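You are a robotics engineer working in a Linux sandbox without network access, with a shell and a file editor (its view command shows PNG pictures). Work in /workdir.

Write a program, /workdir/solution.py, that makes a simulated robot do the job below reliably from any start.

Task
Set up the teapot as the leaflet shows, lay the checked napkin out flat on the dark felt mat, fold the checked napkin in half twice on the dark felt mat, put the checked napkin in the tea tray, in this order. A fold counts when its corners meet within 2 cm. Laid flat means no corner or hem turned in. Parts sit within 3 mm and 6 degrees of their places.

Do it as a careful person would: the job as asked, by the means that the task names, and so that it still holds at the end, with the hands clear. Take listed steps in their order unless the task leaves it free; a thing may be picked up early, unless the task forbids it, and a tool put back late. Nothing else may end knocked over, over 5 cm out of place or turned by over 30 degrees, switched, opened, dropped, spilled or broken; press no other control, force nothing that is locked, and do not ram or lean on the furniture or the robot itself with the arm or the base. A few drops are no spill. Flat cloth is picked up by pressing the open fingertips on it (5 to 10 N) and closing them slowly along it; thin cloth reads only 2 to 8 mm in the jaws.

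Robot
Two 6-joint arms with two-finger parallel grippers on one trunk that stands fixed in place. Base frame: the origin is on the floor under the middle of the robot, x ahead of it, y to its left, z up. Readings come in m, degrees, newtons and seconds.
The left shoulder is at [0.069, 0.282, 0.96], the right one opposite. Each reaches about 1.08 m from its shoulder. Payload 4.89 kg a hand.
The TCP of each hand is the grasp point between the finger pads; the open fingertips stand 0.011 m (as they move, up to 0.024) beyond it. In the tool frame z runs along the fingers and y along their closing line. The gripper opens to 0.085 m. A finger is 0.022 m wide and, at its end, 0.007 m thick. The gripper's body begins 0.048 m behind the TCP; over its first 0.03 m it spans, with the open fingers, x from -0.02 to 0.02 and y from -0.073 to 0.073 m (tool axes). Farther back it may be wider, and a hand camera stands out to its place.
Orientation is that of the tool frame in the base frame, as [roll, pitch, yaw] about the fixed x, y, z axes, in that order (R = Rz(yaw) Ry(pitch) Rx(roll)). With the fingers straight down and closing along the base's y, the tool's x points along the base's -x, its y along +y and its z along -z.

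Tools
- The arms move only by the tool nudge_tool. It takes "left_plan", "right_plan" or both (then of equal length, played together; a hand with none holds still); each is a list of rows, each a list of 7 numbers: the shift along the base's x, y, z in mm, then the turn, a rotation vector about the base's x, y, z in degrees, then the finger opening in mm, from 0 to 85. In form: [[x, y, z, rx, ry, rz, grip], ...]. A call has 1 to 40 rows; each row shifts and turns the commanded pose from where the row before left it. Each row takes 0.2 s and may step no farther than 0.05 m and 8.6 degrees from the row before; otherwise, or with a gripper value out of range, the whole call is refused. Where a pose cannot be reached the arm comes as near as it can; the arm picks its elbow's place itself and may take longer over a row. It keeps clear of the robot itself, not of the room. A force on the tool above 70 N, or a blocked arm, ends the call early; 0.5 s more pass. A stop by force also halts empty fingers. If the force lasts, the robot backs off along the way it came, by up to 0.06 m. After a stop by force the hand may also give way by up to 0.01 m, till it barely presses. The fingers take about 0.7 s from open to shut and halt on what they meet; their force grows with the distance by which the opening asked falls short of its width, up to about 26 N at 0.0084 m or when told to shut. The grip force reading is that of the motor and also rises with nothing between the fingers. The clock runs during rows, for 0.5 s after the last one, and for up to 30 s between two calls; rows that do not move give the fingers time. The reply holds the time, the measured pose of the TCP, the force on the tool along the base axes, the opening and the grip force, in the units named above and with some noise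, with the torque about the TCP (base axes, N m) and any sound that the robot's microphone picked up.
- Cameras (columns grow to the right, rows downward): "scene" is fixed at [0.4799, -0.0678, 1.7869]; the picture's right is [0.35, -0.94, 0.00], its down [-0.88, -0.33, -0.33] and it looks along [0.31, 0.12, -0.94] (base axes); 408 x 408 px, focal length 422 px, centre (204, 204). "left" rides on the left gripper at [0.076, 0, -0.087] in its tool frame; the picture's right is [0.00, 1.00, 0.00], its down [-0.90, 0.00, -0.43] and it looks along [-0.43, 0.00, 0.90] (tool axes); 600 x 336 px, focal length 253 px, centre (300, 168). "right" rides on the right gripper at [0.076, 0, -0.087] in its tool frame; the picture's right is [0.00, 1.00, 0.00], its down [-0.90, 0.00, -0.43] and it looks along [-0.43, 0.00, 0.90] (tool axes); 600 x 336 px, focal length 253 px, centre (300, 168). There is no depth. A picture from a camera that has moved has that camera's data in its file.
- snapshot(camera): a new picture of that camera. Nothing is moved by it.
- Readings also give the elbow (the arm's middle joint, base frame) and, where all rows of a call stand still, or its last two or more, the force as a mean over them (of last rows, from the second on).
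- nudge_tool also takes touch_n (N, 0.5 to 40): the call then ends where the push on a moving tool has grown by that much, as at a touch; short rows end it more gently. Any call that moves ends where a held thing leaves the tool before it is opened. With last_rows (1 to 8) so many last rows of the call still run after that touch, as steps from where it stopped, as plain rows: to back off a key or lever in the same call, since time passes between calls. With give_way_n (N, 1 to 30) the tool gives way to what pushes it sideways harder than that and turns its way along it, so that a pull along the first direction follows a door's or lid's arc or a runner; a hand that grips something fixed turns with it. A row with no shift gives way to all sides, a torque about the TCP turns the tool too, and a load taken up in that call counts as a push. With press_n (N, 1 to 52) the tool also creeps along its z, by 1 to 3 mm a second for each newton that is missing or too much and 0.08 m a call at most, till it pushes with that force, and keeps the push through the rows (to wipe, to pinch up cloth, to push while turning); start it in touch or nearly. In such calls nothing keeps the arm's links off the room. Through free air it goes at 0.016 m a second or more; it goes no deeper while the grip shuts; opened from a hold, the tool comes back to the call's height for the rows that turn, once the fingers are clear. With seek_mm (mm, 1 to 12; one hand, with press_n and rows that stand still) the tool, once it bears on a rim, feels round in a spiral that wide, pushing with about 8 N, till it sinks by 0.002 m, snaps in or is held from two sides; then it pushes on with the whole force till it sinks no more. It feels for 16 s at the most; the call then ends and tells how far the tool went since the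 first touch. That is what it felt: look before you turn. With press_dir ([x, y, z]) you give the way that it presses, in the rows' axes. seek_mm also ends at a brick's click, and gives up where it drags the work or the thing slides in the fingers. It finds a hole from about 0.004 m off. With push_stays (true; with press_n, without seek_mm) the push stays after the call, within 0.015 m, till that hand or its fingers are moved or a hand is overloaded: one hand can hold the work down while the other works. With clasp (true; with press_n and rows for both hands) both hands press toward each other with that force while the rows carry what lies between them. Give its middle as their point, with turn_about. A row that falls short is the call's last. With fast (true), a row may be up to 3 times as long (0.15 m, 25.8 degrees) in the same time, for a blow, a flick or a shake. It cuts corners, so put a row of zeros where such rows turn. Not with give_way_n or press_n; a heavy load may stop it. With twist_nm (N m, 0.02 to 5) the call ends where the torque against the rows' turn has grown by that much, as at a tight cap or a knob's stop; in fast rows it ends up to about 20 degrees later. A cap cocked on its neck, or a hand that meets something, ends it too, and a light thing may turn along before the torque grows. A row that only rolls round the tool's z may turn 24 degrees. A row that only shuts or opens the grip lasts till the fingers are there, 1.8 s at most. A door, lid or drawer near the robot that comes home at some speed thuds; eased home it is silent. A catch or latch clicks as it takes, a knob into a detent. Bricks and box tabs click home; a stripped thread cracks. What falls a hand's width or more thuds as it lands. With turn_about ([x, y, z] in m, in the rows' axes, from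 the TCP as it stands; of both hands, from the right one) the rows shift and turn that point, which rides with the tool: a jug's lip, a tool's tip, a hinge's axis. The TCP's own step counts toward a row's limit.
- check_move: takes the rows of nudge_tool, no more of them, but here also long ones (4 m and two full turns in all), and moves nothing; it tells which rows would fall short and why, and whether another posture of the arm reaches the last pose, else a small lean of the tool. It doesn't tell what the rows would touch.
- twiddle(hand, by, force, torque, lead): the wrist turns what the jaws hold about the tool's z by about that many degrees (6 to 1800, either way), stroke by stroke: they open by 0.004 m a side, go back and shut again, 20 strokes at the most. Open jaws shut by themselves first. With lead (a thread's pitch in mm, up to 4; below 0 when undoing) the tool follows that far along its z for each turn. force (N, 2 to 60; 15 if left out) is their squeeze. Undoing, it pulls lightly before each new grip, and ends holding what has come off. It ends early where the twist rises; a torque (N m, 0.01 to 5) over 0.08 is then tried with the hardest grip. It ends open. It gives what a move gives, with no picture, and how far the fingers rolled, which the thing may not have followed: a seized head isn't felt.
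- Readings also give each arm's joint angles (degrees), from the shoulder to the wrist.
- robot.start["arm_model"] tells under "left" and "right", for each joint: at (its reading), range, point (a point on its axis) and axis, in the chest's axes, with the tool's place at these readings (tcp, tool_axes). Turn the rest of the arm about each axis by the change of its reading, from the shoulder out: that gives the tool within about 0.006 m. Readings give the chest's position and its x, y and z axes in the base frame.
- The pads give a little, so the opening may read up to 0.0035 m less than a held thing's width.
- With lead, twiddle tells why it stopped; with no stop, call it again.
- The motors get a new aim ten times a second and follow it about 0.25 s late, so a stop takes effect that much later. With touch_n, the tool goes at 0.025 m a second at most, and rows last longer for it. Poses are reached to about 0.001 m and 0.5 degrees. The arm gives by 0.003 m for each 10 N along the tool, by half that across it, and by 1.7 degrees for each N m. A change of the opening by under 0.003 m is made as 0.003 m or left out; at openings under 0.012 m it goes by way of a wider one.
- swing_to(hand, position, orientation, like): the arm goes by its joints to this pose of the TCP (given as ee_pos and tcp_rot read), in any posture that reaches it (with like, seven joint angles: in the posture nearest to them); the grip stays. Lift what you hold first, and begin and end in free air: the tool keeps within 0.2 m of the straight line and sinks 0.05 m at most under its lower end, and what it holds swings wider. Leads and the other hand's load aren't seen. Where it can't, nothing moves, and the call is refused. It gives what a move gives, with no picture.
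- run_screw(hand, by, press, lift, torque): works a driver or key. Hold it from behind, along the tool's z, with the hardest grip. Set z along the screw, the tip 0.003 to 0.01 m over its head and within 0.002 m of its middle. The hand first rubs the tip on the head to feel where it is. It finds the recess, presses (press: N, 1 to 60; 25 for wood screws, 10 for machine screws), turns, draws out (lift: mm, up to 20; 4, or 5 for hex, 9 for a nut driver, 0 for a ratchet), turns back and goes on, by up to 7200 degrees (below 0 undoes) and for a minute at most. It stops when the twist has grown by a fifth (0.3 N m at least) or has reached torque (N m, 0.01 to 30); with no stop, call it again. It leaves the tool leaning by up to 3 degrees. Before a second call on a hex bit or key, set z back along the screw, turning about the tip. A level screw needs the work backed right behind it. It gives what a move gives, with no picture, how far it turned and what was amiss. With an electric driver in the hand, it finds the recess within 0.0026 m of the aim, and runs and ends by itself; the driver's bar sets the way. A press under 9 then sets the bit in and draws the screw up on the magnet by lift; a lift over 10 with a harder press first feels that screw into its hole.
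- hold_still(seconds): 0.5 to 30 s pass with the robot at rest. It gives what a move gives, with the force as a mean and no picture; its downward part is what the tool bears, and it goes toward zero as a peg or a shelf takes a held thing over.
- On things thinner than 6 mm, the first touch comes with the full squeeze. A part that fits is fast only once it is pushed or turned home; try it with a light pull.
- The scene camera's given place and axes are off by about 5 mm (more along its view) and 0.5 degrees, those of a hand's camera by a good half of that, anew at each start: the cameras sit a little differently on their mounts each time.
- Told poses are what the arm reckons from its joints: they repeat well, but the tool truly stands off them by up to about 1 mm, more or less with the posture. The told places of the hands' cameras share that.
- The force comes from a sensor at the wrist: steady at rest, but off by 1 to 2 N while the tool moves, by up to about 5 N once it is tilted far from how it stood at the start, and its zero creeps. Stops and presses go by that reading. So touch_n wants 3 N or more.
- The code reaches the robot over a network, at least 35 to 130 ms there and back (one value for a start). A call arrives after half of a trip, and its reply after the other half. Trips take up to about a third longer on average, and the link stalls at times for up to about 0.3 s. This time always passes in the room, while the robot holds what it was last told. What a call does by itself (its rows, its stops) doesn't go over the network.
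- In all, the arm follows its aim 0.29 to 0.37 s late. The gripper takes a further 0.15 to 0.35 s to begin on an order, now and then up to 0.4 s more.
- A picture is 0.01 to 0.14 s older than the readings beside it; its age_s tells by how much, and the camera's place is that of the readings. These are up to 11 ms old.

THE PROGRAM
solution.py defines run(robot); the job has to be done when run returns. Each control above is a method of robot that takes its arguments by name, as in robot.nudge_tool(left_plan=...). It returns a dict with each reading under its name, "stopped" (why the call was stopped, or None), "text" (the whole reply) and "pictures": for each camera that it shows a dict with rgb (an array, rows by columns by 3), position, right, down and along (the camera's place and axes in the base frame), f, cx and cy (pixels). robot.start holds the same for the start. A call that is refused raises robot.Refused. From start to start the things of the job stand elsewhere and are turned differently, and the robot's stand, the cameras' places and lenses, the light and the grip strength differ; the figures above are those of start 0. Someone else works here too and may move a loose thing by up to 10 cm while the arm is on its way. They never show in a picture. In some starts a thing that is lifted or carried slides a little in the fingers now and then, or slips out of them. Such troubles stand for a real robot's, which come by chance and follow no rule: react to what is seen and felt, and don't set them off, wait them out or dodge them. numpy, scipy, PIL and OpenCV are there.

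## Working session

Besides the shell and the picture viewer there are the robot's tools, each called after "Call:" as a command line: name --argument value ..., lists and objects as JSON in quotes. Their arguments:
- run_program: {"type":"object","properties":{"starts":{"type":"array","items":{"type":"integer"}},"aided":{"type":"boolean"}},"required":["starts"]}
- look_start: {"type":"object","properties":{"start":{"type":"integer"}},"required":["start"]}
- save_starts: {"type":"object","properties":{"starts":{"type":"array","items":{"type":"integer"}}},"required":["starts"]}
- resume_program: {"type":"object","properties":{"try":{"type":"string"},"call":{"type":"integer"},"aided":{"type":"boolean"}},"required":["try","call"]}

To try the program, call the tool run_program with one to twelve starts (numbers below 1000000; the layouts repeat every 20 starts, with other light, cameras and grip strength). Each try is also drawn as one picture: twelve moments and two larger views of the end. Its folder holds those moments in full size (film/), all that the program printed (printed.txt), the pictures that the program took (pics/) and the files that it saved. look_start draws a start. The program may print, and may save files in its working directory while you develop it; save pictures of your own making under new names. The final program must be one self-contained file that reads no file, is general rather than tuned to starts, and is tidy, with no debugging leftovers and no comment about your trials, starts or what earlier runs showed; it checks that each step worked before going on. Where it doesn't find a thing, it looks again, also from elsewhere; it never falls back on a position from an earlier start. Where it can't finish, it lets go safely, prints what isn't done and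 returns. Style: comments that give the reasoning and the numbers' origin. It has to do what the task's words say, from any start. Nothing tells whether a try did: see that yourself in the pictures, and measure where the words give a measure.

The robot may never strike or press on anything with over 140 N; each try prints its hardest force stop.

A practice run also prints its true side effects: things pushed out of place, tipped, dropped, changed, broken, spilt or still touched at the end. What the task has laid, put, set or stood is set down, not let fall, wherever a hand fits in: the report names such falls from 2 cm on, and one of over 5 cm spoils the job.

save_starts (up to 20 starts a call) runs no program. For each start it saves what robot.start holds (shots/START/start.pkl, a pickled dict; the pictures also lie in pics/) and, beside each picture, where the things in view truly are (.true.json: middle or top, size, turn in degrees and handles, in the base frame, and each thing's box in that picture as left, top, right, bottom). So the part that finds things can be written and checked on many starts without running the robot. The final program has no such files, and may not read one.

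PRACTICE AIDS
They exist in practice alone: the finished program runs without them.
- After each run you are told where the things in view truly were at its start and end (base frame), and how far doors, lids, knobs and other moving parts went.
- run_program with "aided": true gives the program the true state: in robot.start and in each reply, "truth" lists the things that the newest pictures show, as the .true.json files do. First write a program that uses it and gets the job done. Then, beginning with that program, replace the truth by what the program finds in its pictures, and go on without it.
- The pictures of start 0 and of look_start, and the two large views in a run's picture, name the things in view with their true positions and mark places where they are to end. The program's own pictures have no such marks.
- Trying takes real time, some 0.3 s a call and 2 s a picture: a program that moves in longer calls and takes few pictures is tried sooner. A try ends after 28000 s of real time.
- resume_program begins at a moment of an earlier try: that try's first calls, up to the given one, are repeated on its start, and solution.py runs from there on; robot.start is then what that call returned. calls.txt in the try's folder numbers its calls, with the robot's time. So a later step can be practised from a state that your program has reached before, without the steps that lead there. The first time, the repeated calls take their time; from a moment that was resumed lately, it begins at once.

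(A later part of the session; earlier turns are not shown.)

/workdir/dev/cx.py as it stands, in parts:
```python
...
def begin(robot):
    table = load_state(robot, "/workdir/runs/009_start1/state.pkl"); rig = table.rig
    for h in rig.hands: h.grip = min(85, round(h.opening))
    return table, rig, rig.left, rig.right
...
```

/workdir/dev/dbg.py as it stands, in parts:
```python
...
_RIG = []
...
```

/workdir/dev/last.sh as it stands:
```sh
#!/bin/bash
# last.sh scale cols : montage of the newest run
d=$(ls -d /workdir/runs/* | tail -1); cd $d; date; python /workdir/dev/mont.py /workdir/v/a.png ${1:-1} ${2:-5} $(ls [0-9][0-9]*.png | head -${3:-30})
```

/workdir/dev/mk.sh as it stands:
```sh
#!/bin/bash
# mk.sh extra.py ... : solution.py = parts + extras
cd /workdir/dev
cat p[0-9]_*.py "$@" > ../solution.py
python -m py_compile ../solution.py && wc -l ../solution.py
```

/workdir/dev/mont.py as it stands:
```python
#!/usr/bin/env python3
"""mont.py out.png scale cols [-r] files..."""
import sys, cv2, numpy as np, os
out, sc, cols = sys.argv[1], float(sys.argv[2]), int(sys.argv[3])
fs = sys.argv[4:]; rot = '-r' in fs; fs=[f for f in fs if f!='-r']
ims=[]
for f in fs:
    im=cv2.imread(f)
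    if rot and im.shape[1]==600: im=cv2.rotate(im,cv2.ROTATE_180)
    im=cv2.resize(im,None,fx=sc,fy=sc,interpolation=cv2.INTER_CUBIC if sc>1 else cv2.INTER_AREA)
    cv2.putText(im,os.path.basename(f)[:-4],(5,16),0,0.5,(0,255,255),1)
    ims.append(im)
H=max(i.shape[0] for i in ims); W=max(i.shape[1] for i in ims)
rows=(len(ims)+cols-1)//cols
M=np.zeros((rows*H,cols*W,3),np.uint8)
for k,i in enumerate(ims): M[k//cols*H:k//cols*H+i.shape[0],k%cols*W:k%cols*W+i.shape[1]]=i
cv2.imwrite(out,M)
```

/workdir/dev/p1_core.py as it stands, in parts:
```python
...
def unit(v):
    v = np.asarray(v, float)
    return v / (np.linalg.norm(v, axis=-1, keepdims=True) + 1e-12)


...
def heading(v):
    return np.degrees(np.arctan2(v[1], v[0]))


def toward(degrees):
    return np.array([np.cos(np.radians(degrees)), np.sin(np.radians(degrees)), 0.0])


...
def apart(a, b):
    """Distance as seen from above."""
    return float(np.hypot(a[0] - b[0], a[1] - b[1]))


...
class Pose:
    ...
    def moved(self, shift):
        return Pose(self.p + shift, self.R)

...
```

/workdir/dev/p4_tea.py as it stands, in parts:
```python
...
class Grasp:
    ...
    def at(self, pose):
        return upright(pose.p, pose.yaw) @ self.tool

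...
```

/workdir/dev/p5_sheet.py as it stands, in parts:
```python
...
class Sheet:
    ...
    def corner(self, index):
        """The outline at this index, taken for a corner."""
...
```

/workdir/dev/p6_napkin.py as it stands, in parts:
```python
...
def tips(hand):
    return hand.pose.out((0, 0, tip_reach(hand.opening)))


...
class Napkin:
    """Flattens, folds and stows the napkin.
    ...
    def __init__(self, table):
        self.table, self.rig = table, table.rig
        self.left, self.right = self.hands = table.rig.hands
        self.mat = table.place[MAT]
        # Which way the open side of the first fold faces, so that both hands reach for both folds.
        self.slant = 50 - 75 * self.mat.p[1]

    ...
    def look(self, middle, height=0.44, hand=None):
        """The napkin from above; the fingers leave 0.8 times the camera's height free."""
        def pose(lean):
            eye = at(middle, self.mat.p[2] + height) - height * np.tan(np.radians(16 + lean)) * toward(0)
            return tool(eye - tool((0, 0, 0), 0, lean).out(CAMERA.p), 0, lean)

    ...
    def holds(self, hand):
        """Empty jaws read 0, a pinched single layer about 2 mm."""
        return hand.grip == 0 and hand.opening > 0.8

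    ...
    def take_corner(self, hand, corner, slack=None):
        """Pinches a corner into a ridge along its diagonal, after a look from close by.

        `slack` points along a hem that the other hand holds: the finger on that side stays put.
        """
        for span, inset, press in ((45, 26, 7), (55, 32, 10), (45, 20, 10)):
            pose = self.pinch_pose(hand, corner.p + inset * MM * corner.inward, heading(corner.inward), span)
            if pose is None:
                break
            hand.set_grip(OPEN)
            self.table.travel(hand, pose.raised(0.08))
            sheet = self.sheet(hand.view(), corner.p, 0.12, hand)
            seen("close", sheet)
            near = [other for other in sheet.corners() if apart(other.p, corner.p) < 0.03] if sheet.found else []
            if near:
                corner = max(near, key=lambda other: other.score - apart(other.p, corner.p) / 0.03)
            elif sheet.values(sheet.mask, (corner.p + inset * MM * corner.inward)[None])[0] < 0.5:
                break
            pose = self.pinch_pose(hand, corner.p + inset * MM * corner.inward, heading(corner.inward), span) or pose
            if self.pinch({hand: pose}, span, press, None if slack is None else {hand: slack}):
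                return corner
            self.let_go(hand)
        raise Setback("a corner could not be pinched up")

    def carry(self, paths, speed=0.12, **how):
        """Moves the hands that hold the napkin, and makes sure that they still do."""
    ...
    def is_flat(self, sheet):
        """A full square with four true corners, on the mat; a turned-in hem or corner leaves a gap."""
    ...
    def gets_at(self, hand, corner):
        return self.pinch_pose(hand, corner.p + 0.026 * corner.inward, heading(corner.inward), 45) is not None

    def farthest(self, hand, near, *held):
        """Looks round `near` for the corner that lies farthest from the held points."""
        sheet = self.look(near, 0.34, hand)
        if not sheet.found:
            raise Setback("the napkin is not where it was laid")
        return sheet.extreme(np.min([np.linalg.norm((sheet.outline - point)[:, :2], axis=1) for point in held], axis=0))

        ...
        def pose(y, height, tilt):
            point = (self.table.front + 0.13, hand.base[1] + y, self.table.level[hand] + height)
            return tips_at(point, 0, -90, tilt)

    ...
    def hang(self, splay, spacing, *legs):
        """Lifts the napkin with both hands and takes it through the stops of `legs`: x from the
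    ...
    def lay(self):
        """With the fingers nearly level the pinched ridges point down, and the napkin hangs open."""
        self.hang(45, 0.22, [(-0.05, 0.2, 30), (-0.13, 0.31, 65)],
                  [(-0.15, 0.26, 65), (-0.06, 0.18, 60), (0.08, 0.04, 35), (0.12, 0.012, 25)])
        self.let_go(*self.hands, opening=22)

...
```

View /workdir/v/a.png

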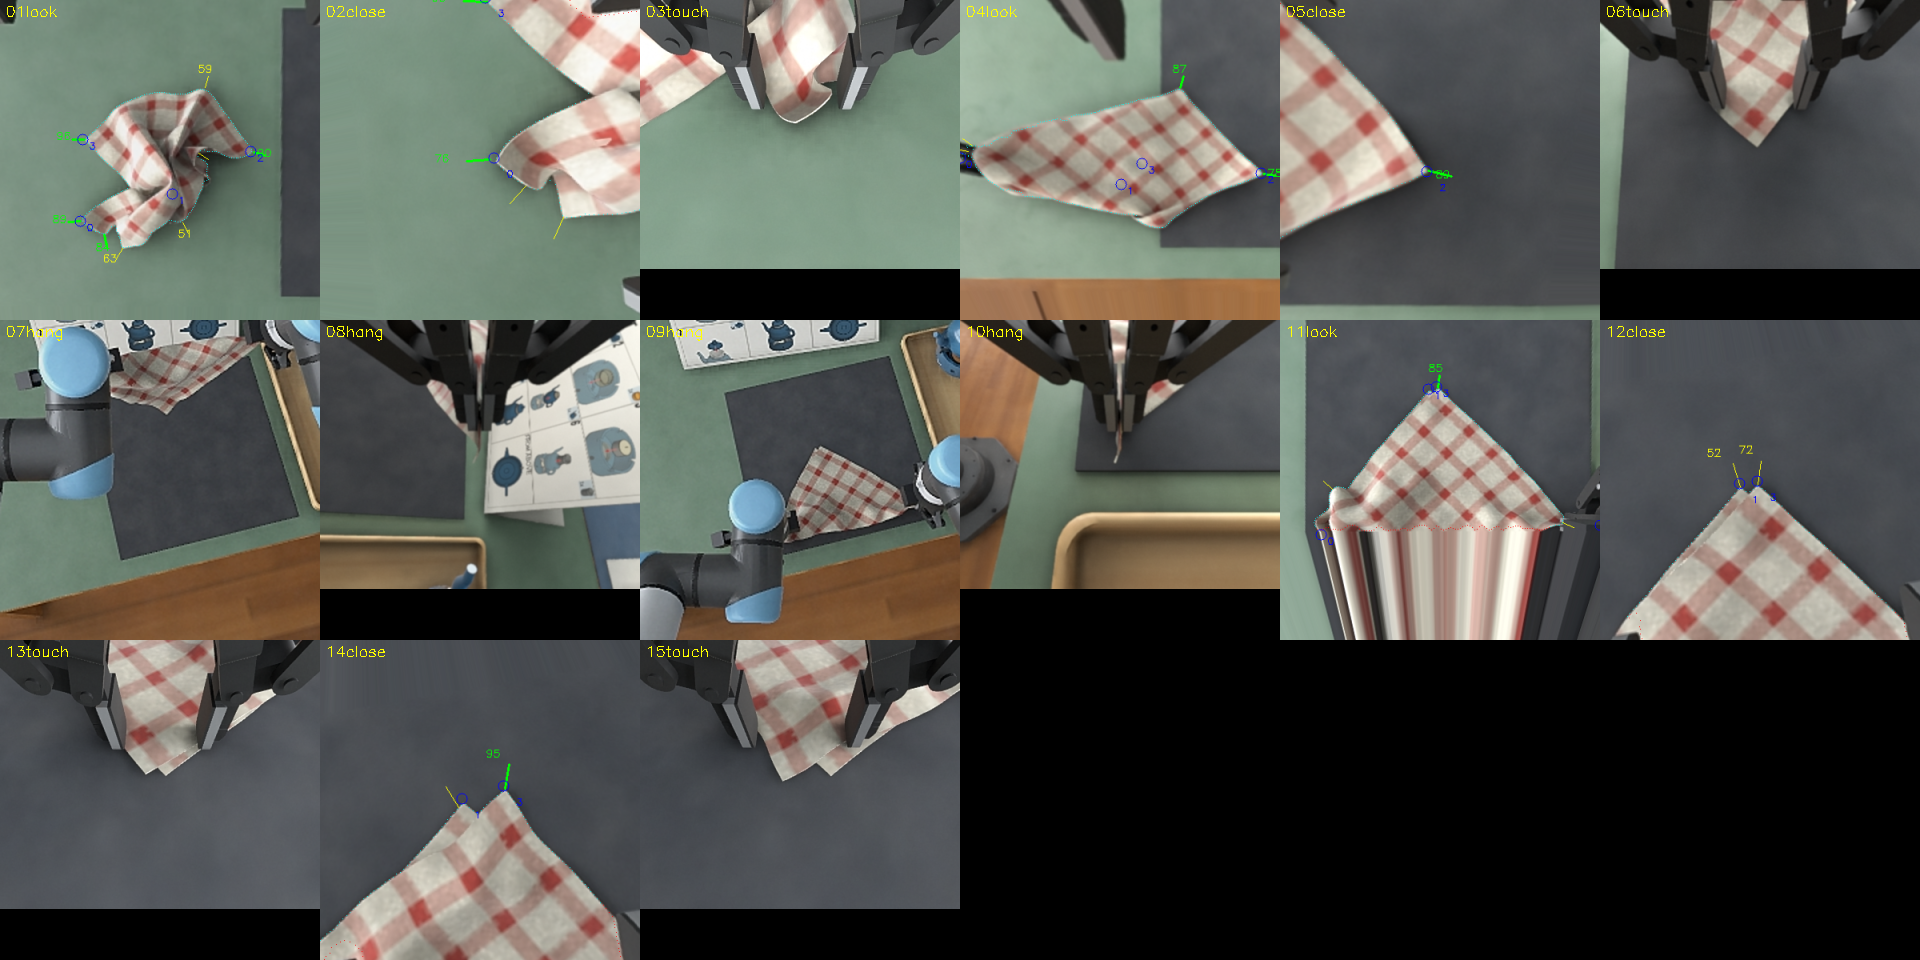

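```bash
cd /workdir/dev; grep -n " 377.1\| 37[0-9]\.\| 368" ../runs/047_start1/calls.txt; python - <<'EOF'
s=open('p6_napkin.py').read()
s=s.replace("self.slant = 50 - 75 * self.mat.p[1]","self.slant = 49 - 68 * self.mat.p[1]")
s=s.replace("for span, inset, press in ((45, 26, 7), (55, 32, 10), (45, 20, 10)):","for span, inset, press in ((42, 34, 7), (50, 44, 9), (42, 30, 10)):")
s=s.replace("corner.p + 0.026 * corner.inward, heading(corner.inward), 45)","corner.p + 0.034 * corner.inward, heading(corner.inward), 42)")
s=s.replace("return hand.grip == 0 and hand.opening > 0.8","return hand.grip == 0 and hand.opening > 1.0")
s=s.replace("self.hang(45, 0.22, [","self.hang(45, min(apart(tips(self.left), tips(self.right)) + 0.01, 0.21), [")
open('p6_napkin.py','w').write(s)
EOF
cat > c34.py <<'EOF'
def run(robot):
    table, rig, L, R = begin(robot)
    n = Napkin(table); _RIG[:] = [None, rig]
    R.grip = 0
    try:
        ends = np.array((0.678, 0.115, 0.753)), tips(R)
        tip = n.farthest(L, np.mean(ends, axis=0) + 0.13 * toward(0), *ends)
        n.carry({R: [R.pose.moved(0.015 * unit(at(tip.p - ends[1], 0)))]})
        n.take_corner(L, tip, ends[1] - tip.p)
        n.lay()
        sheet = n.look(n.mat.p); n.is_flat(sheet)
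    except (Stuck, Setback) as e:
        print("STUCK", e)
EOF
./mk.sh dbg.py cx.py c34.py
```

```text
207:207 368.7 s nudge_tool
208:208 368.8 s snapshot
209:209 368.8 s snapshot
210:210 371.0 s nudge_tool
211:211 372.5 s nudge_tool
212:212 376.0 s nudge_tool
213:213 377.1 s nudge_tool
214:214 377.2 s snapshot
215:215 378.6 s nudge_tool
216:216 379.7 s nudge_tool
2016 ../solution.py
```

Call:
resume_program --try "047_start1" --call 214 --aided true

```text
start 1: the program ran to its end; ended at 424 s after 28 calls; force stops 0; side effects: none; picture: runs/048_start1/film.png
truly, at the start (base frame, m): tealight glass middle [0.716, -0.19, 0.749], turned 104.0 degrees; tealight middle [0.701, -0.1, 0.751], turned 128.0 degrees; warmer cross middle [0.724, 0.044, 0.75], turned -48.0 degrees; teapot middle [0.907, 0.044, 0.781], turned 112.0 degrees; tea infuser middle [0.791, -0.19, 0.773], turned -86.0 degrees; teapot lid middle [0.853, -0.113, 0.759], turned 176.0 degrees; checked napkin middle [0.797, 0.299, 0.758], its own corners [[0.742, 0.395, 0.757], [0.775, 0.283, 0.741], [0.828, 0.185, 0.741], [0.843, 0.395, 0.741]], 33% lying open; dark felt mat top [0.828, -0.03, 0.743], turned 180.0 degrees; tea tray top [0.843, -0.36, 0.746], turned 180.0 degrees; tea tray middle [0.843, -0.36, 0.752], turned -90.0 degrees
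truly, at the end (base frame, m): tealight glass middle [0.97, -0.36, 0.758], turned 74.0 degrees; tealight middle [0.97, -0.36, 0.764], turned 105.0 degrees; warmer cross middle [0.97, -0.361, 0.789], turned -90.0 degrees; teapot middle [0.97, -0.358, 0.834], turned -90.0 degrees; tea infuser middle [0.971, -0.359, 0.852], turned -100.0 degrees; teapot lid middle [0.972, -0.359, 0.891], turned 159.0 degrees; checked napkin middle [0.841, -0.023, 0.75], its own corners [[0.782, 0.093, 0.758], [0.708, -0.135, 0.755], [0.971, -0.155, 0.762], [0.98, 0.068, 0.754]], 79% lying open; dark felt mat top [0.828, -0.03, 0.743], turned 180.0 degrees; tea tray top [0.843, -0.36, 0.746], turned 180.0 degrees
01look t 380.3 open 0.45 top 0.779 K [[666, 112, 774], [843, -7, 744], [675, -212, 762], [845, -18, 746]] near 258.0 all 324.0
02close t 388.6 open 0.45 top 0.779 K [[666, 112, 774], [843, -7, 744], [686, -202, 762], [845, -18, 746]] near 244.0 all 315.0
03touch t 393.5 open 0.45 K [[666, 112, 774], [843, -7, 744], [686, -202, 762], [845, -18, 747]] tips [[808, -13, 746], [688, -167, 754]] w [42.3, 2.0]
shut [('left', 2.0, 20.7)]
04hang t 405.1 open 0.17 K [[750, 94, 832], [681, -142, 815], [699, -158, 1075], [713, 75, 1075]] tips [[697, 67, 1052], [698, -130, 1051]] w [1.7, 2.0]
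06hang t 409.8 open 0.78 K [[782, 93, 758], [709, -135, 755], [965, -156, 772], [974, 74, 768]] tips [[948, 67, 754], [948, -130, 753]] w [1.7, 2.0]
08look t 424.0 open 0.79 top 0.776 K [[782, 93, 758], [708, -135, 755], [971, -155, 762], [980, 68, 754]] near 240.0 all 339.0
flat? 0.773 0.229 0.036 True [0.0, np.float64(0.96), np.float64(0.62), 0.0] 0
```

```bash
/workdir/dev/last.sh 1 4
```

```text
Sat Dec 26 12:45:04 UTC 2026
```

View /workdir/v/a.png

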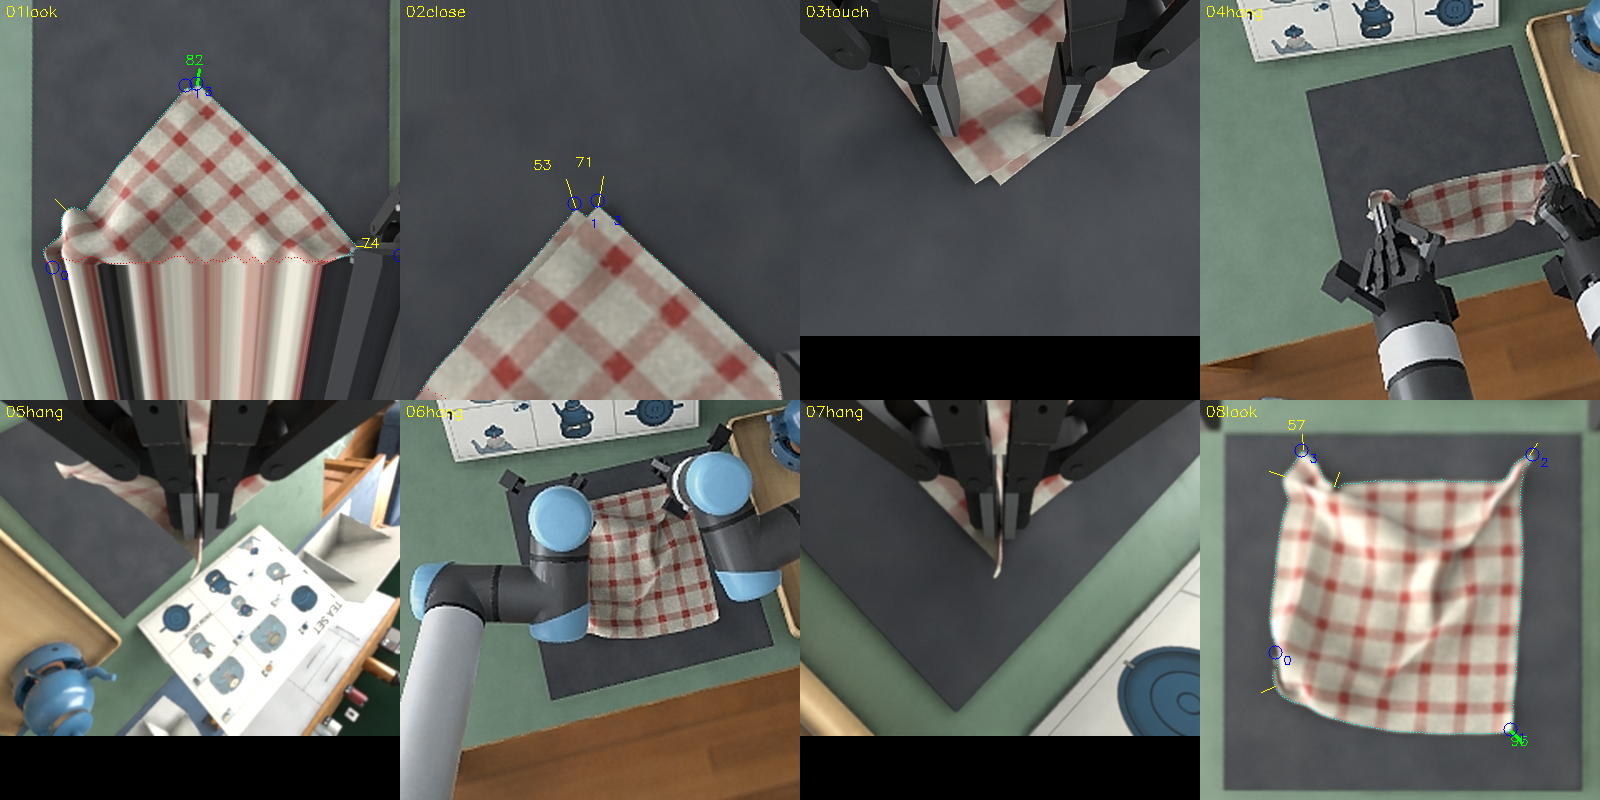

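```bash
cd /workdir/dev; ls; wc -l p*.py; cat mk.sh; cat last.sh; cat dbg.py; cat cx.py; cat c23.py; cat c34.py; cat e7.py
```

```text
base0.py
c1.py
c10.py
c11.py
c12.py
c13.py
c14.py
c15.py
c16.py
c17.py
c18.py
c19.py
c2.py
c20.py
c21.py
c22.py
c23.py
c24.py
c25.py
c26.py
c27.py
c28.py
c29.py
c3.py
c30.py
c31.py
c32.py
c33.py
c34.py
c4.py
c5.py
c6.py
c7.py
c8.py
c9.py
cal0.py
cal1.py
cv.py
cx.py
dbg.py
e1.py
e2.py
e3.py
e4.py
e5.py
e6.py
e7.py
fing.py
fing2.py
g1.py
kin.py
last.sh
lib.py
m1.py
m2.py
meas.py
meas2.py
mk.sh
mont.py
mount0.pkl
off.py
p1_core.py
p2_things.py
p3_table.py
p4_tea.py
p5_sheet.py
p6_napkin.py
par0.pkl
segs.pkl
side.py
t1.py
t2.py
t3.py
t4.py
t5.py
t6.py
t7.py
t8.py
t9.py
tl.py
  488 p1_core.py
  214 p2_things.py
  208 p3_table.py
  299 p4_tea.py
  133 p5_sheet.py
  480 p6_napkin.py
 1822 total
#!/bin/bash
# mk.sh extra.py ... : solution.py = parts + extras
cd /workdir/dev
cat p[0-9]_*.py "$@" > ../solution.py
python -m py_compile ../solution.py && wc -l ../solution.py
#!/bin/bash
# last.sh scale cols : montage of the newest run
d=$(ls -d /workdir/runs/* | tail -1); cd $d; date; python /workdir/dev/mont.py /workdir/v/a.png ${1:-1} ${2:-5} $(ls [0-9][0-9]*.png | head -${3:-30})


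np.set_printoptions(suppress=True, precision=4, linewidth=200)
def truth_of(reply):
    out = {}
    for t in reply.get("truth") or []:
        out.setdefault(t["name"] + ("_top" if "top" in t else ""), t)
    return out
def shot(rig, cam, name):
    r = rig.robot.snapshot(camera=cam)
    cv2.imwrite(f"{name}.png", r["pictures"][cam]["rgb"][:, :, ::-1])
    import pickle
    r["last"] = {k: v for k, v in rig.reading.items() if k != "pictures"}
    pickle.dump(r, open(f"{name}.pkl", "wb"))
    return r
def state(hand, label=""):
    r = hand.rig.reading
    n = hand.name
    print(label, n, "p", hand.pose.p, "F", r[n + "_contact_force"], "T", r[n + "_ft_torque"], "w %.1f" % hand.opening, "gf", r[n + "_gripper_force"], r.get("stopped"), "t", r["time_s"])
def note(*words):
    def f(w):
        if isinstance(w, (float, np.floating)): return round(float(w), 3)
        if isinstance(w, tuple): return " ".join(str(f(x)) for x in w)
        return w
    print(*[f(w) for w in words])
def save_state(table, name="state.pkl"):
    import pickle
    rig = table.rig
    pickle.dump(dict(start=rig.robot.start if not hasattr(rig, "start0") else rig.start0, cast=rig.cast,
                     hands={h.name: (h.mount.p, h.mount.R, h.cast, table.level[h], h.grip) for h in rig.hands},
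                     place={t.name: (p.p, p.R) for t, p in table.place.items()}, shift=table.scene_shift, front=table.front), open(name, "wb"))
def load_state(robot, path):
    import pickle
    d = pickle.load(open(path, "rb"))
    class Stub: start = d["start"]
    rig = Rig(Stub); rig.robot = robot; rig.start0 = d["start"]; rig.cast = d["cast"]
    rig.reading = robot.hold_still(seconds=0.5)
    table = Table(rig)
    for h in rig.hands:
        p, R, h.cast, table.level[h], h.grip = d["hands"][h.name]; h.mount = Pose(p, R)
    things = {t.name: t for t in (MAT, TRAY, WARMER, *PARTS)}
    table.place.update({things[n]: Pose(*v) for n, v in d["place"].items()})
    table.scene_shift, table.front = d["shift"], d["front"]
    return table
def nap(rig, label, cam="scene"):
    r = shot(rig, cam, label)
    t = truth_of(r).get("checked napkin")
    print(label, None if t is None else {k: v for k, v in t.items() if k not in ("name", "box", "corners")})
    return t
_seen = [0]
_RIG = []
_snap0 = Hand.picture
def _picture(self):
    r = self.rig.robot.snapshot(camera=self.name); _RIG[:] = [r, self.rig]
    return r["pictures"][self.name]
Hand.picture = _picture
def seen(label, sh):
    import pickle
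    _seen[0] += 1; name = "%02d%s" % (_seen[0], label)
    r, rig = _RIG
    t = truth_of(r).get("checked napkin")
    v = sh.view; c = sh.middle if sh.found and label != "close" else at(sh.low + np.array(sh.mask.shape) * MM / 2, sh.z)
    half = 200 if label != "close" else 100; sc = 200 / half
    s = np.arange(-half, half, 1 / sc) * MM
    X, Y = np.meshgrid(-s, -s, indexing="ij")
    im = v.sample(v.rgb, v.pixel(np.dstack([c[0] + X, c[1] + Y, 0 * X + sh.z])))[:, :, ::-1].copy()
    def px(q): return (int((c[1] - q[1] + half * MM) / MM * sc), int((c[0] - q[0] + half * MM) / MM * sc))
    if sh.found:
        for p, cut in zip(sh.outline[::3], sh.cut[::3]): cv2.circle(im, px(p), 0, (0, 0, 255) if cut else (255, 255, 0), -1)
        for k in sh.corners():
            col = (0, 255, 0) if k.true else (0, 255, 255)
            cv2.line(im, px(k.p), px(k.p - 0.015 * k.inward), col, 2 if k.true else 1)
            if k.score > 0.4: cv2.putText(im, "%d" % (k.score * 100), px(k.p - 0.02 * k.inward + (0, 0.015, 0)), 0, 0.45, col, 1)
    if t and "own_corners" in t:
        K = np.array(t["own_corners"])
        for k, p in enumerate(K):
            q = v.on_level(v.pixel(p), sh.z); cv2.circle(im, px(q), 7, (255, 0, 0), 1); cv2.putText(im, str(k), px(q + (-0.012, -0.008, 0)), 0, 0.4, (255, 0, 0), 1)
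        D = np.linalg.norm(K[:, None] - K, axis=2) / MM
        print(name, "t", rig.reading["time_s"], "open", t["lies_open"], "top", t["top_z"], "K", (K * 1000).round().astype(int).tolist(), "near", np.sort(D, 1)[:, 1].max().round(), "all", D.max().round())
    cv2.imwrite(name + ".png", im)
    pickle.dump(dict(rgb=v.rgb, f=v.f, c=v.centre, cam=(v.camera.p, v.camera.R), grip=None if v.gripper is None else (v.gripper.p, v.gripper.R), opening=v.opening, cast=v.cast, low=sh.low, shape=sh.mask.shape, z=sh.z, t=t), open(name + ".pkl", "wb"))

def snap(label, *cams):
    rig = _RIG[1]
    for cam in cams or ("scene",):
        _seen[0] += 1; name = "%02d%s" % (_seen[0], label)
        r = rig.robot.snapshot(camera=cam)
        im = r["pictures"][cam]["rgb"][:, :, ::-1]
        if cam == "scene": im = cv2.resize(im[90:330, 70:310], (400, 400), interpolation=cv2.INTER_CUBIC)
        else: im = im[::-1, ::-1][:, 100:500]
        cv2.imwrite(name + ".png", im)
        t = truth_of(r).get("checked napkin")
        if t and "own_corners" in t and cam == (cams or ("scene",))[0]:
            print(name, "t", rig.reading["time_s"], "open", t["lies_open"], "K", (np.array(t["own_corners"]) * 1000).round().astype(int).tolist(), "tips", [(tips(h) * 1000).round().astype(int).tolist() for h in rig.hands], "w", [round(h.opening, 1) for h in rig.hands])
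def st(rig, label): print(label, "w %.1f %.1f" % (rig.left.opening, rig.right.opening), "gf", rig.reading["left_gripper_force"], rig.reading["right_gripper_force"], rig.reading["stopped"], "t", rig.reading["time_s"])
def pinch(table, spots, span=45, press=7, name=None, end=17, up=4.0):
    """spots: {hand: (middle point, yaw, lean, drift)}; drift: unit vector along which the hand follows one finger"""
    rig = table.rig
    if any(abs(h.grip - span) > 1 for h in spots): rig.set_grips({h: span for h in spots})
    g = {h: tips_at(at(p, table.ground(p, h) + 0.011 * abs(np.sin(np.radians(lean)))), span, yaw, lean) for h, (p, yaw, lean, _) in spots.items()}
    for h in g:
        if not h.reaches(g[h], g[h].raised(0.06), spare=0): print("REACH", h.name, h.slack(g[h]))
    rig.go({h: [h.pose.raised(max(0, 0.83 - h.pose.p[2])), g[h].raised(0.06)] for h in g})
    rig.go({h: [g[h].raised(0.005)] for h in g}, speed=0.1, rest=1)
    rig.go({h: [g[h].raised(0.004)] for h in g}, speed=0.02)
    for h in g:
        print("off", h.name, (h.pose.p - g[h].raised(0.004).p) / MM)
        if name: shot(rig, h.name, name + "a" + h.name[0])
    ws = list(np.linspace(span, end, int(round((span - end) / 4)) + 1))
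    rig.nudge({h: [[0] * 6 + [span]] * 5 + [[*(np.array(spots[h][3]) * (a - b) / 2), 0, 0, 0, b] for a, b in zip(ws, ws[1:])] + [[0] * 6 + [end]] * 3 for h in g}, press_n=press, press_dir=[0, 0, -1])
    rig.nudge({h: [[0, 0, up, 0, 0, 0, end], [0] * 6 + [end]] for h in g})
    print("F", [h.force[2] for h in g])
    rig.nudge({h: [[0] * 7] for h in g})
    for h in g:
        h.grip = 0
        if name: shot(rig, h.name, name + "b" + h.name[0])
    st(rig, "pinched")
def unpinch(table, outs, span=45, press=4, still=1.0, step=4):
    rig = table.rig
    ws = [0] + list(np.arange(13, span + 0.1, step))
    rig.nudge({h: [[0] * 7] * 4 + [[*(unit(o) * (b - a) / 2 * still), 0, 0, 0, b] for a, b in zip(ws, ws[1:])] + [[0] * 6 + [ws[-1]]] * 2 for h, o in outs.items()}, press_n=press, press_dir=[0, 0, -1])
    for h in outs: h.grip = ws[-1]
def top_view(table, hand, point, name, h=0.2):
    hand.set_grip(85)
    hand.go(tool(at(point, 0.743 + h) + (0.02, 0, 0), 0, -12), rest=1)
    return nap(table.rig, name, hand.name)
def pair(table, frame, *P, yaw=-90, lean=0, hands=None, **kw):
    """P: (x, z, half, tilt) in the frame; left hand's yaw, the right one mirrored"""
    rig = table.rig
    def one(h, x, z, half, tilt):
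        R = turned([0, -tilt, 0]) @ tool((0, 0, 0), yaw * h.side, lean).R
        return upright(at(frame.p, table.level[h]), frame.yaw) @ Pose(np.array((x, h.side * half, z)) - tip_reach(0) * R[:, 2], R)
    paths = {h: [one(h, *p) for p in P] for h in hands or rig.hands}
    for h in paths:
        if not h.reaches(*paths[h], spare=0): print("REACH", h.name, [round(h.slack(p), 3) for p in paths[h]])
    r = rig.go(paths, **kw)
    for h in paths:
        if np.linalg.norm(h.pose.p - paths[h][-1].p) > 0.004: print("SHORT", h.name, (h.pose.p - paths[h][-1].p) / MM)
    return r
def slip_out(table, hands, opening=16):
    rig = table.rig
    for h in hands: h.grip = opening
    rig.go({h: [h.pose.raised(opening / 2 * MM * abs(h.pose.R[2, 1]))] for h in hands}, rest=4)
    rig.go({h: [backed(h.pose, 0.04)] for h in hands}, speed=0.05)
    rig.go({h: [h.pose.raised(0.06)] for h in hands})
def begin(robot):
    table = load_state(robot, "/workdir/runs/009_start1/state.pkl"); rig = table.rig
    for h in rig.hands: h.grip = min(85, round(h.opening))
    return table, rig, rig.left, rig.right
O = np.zeros(3)
def tips(h): return h.pose.out((0, 0, tip_reach(h.opening)))
class Bar:
    def __init__(self, table, hands, yaw):
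        self.table, self.rig = table, table.rig
        self.frame = upright(np.mean([tips(h) for h in hands], 0), yaw)
        self.holds = {h: self.frame.inverse() @ h.pose for h in hands}
    def level(self):
        for h, p in self.holds.items():
            p.p[2] -= p.out((0, 0, tip_reach(0)))[2]
    def poses(self, h, place, P):
        return [upright(at(place.p, self.table.level[h]), place.yaw) @ Pose((x, 0, z), turned([0, -tilt, 0])) @ self.holds[h] for x, z, tilt in P]
    def go(self, place, *P, **kw):
        paths = {h: self.poses(h, place, P) for h in self.holds}
        for h in paths:
            if not h.reaches(*paths[h], spare=0): print("REACH", h.name, [round(h.slack(p), 3) for p in paths[h]])
        r = self.rig.go(paths, **kw)
        for h in paths:
            if np.linalg.norm(h.pose.p - paths[h][-1].p) > 0.004: print("SHORT", h.name, (h.pose.p - paths[h][-1].p) / MM, self.rig.reading["text"][:300])
        return r
def clamp(table, hand, p, yaw, lean, span, z, name=None):
    hand.set_grip(span)
    g = tips_at(at(p, table.ground(p, hand) + z), 10, yaw, lean)
    hand.go(backed(g, 0.06), rest=1)
    if name: shot(table.rig, hand.name, name + "0")
    hand.go(g, speed=0.08, rest=1); print("off", (hand.pose.p - g.p) / MM)
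    if name: shot(table.rig, hand.name, name + "a")
    table.rig.nudge({hand: [[0] * 6 + [w] for w in np.arange(span, 12, -6)] + [[0] * 7]}); hand.grip = 0
    if name: shot(table.rig, hand.name, name + "b")
    st(table.rig, "clamped")
def spread(t):
    K = np.array(t["own_corners"]); return max(np.linalg.norm(a - b) for a in K for b in K)
def run(robot):
    table, rig, L, R = begin(robot)
    n = Napkin(table)
    try:
        n.stow(n.fold_twice(n.fold_once(n.flatten())))
    except (Stuck, Setback) as e:
        print("STUCK", e)
def run(robot):
    table, rig, L, R = begin(robot)
    n = Napkin(table); _RIG[:] = [None, rig]
    R.grip = 0
    try:
        ends = np.array((0.678, 0.115, 0.753)), tips(R)
        tip = n.farthest(L, np.mean(ends, axis=0) + 0.13 * toward(0), *ends)
        n.carry({R: [R.pose.moved(0.015 * unit(at(tip.p - ends[1], 0)))]})
        n.take_corner(L, tip, ends[1] - tip.p)
        n.lay()
        sheet = n.look(n.mat.p); n.is_flat(sheet)
    except (Stuck, Setback) as e:
        print("STUCK", e)
def run(robot):
    rig = Rig(robot); table = Table(rig); table.survey()
    try:
        TeaSet(table).set_up()
        save_state(table)
        print("TEA DONE", rig.reading["time_s"])
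        n = Napkin(table)
        n.stow(n.fold_twice(n.fold_once(n.flatten())))
        print("ALL DONE")
    except (Stuck, Setback) as e:
        print("STUCK", e)
```

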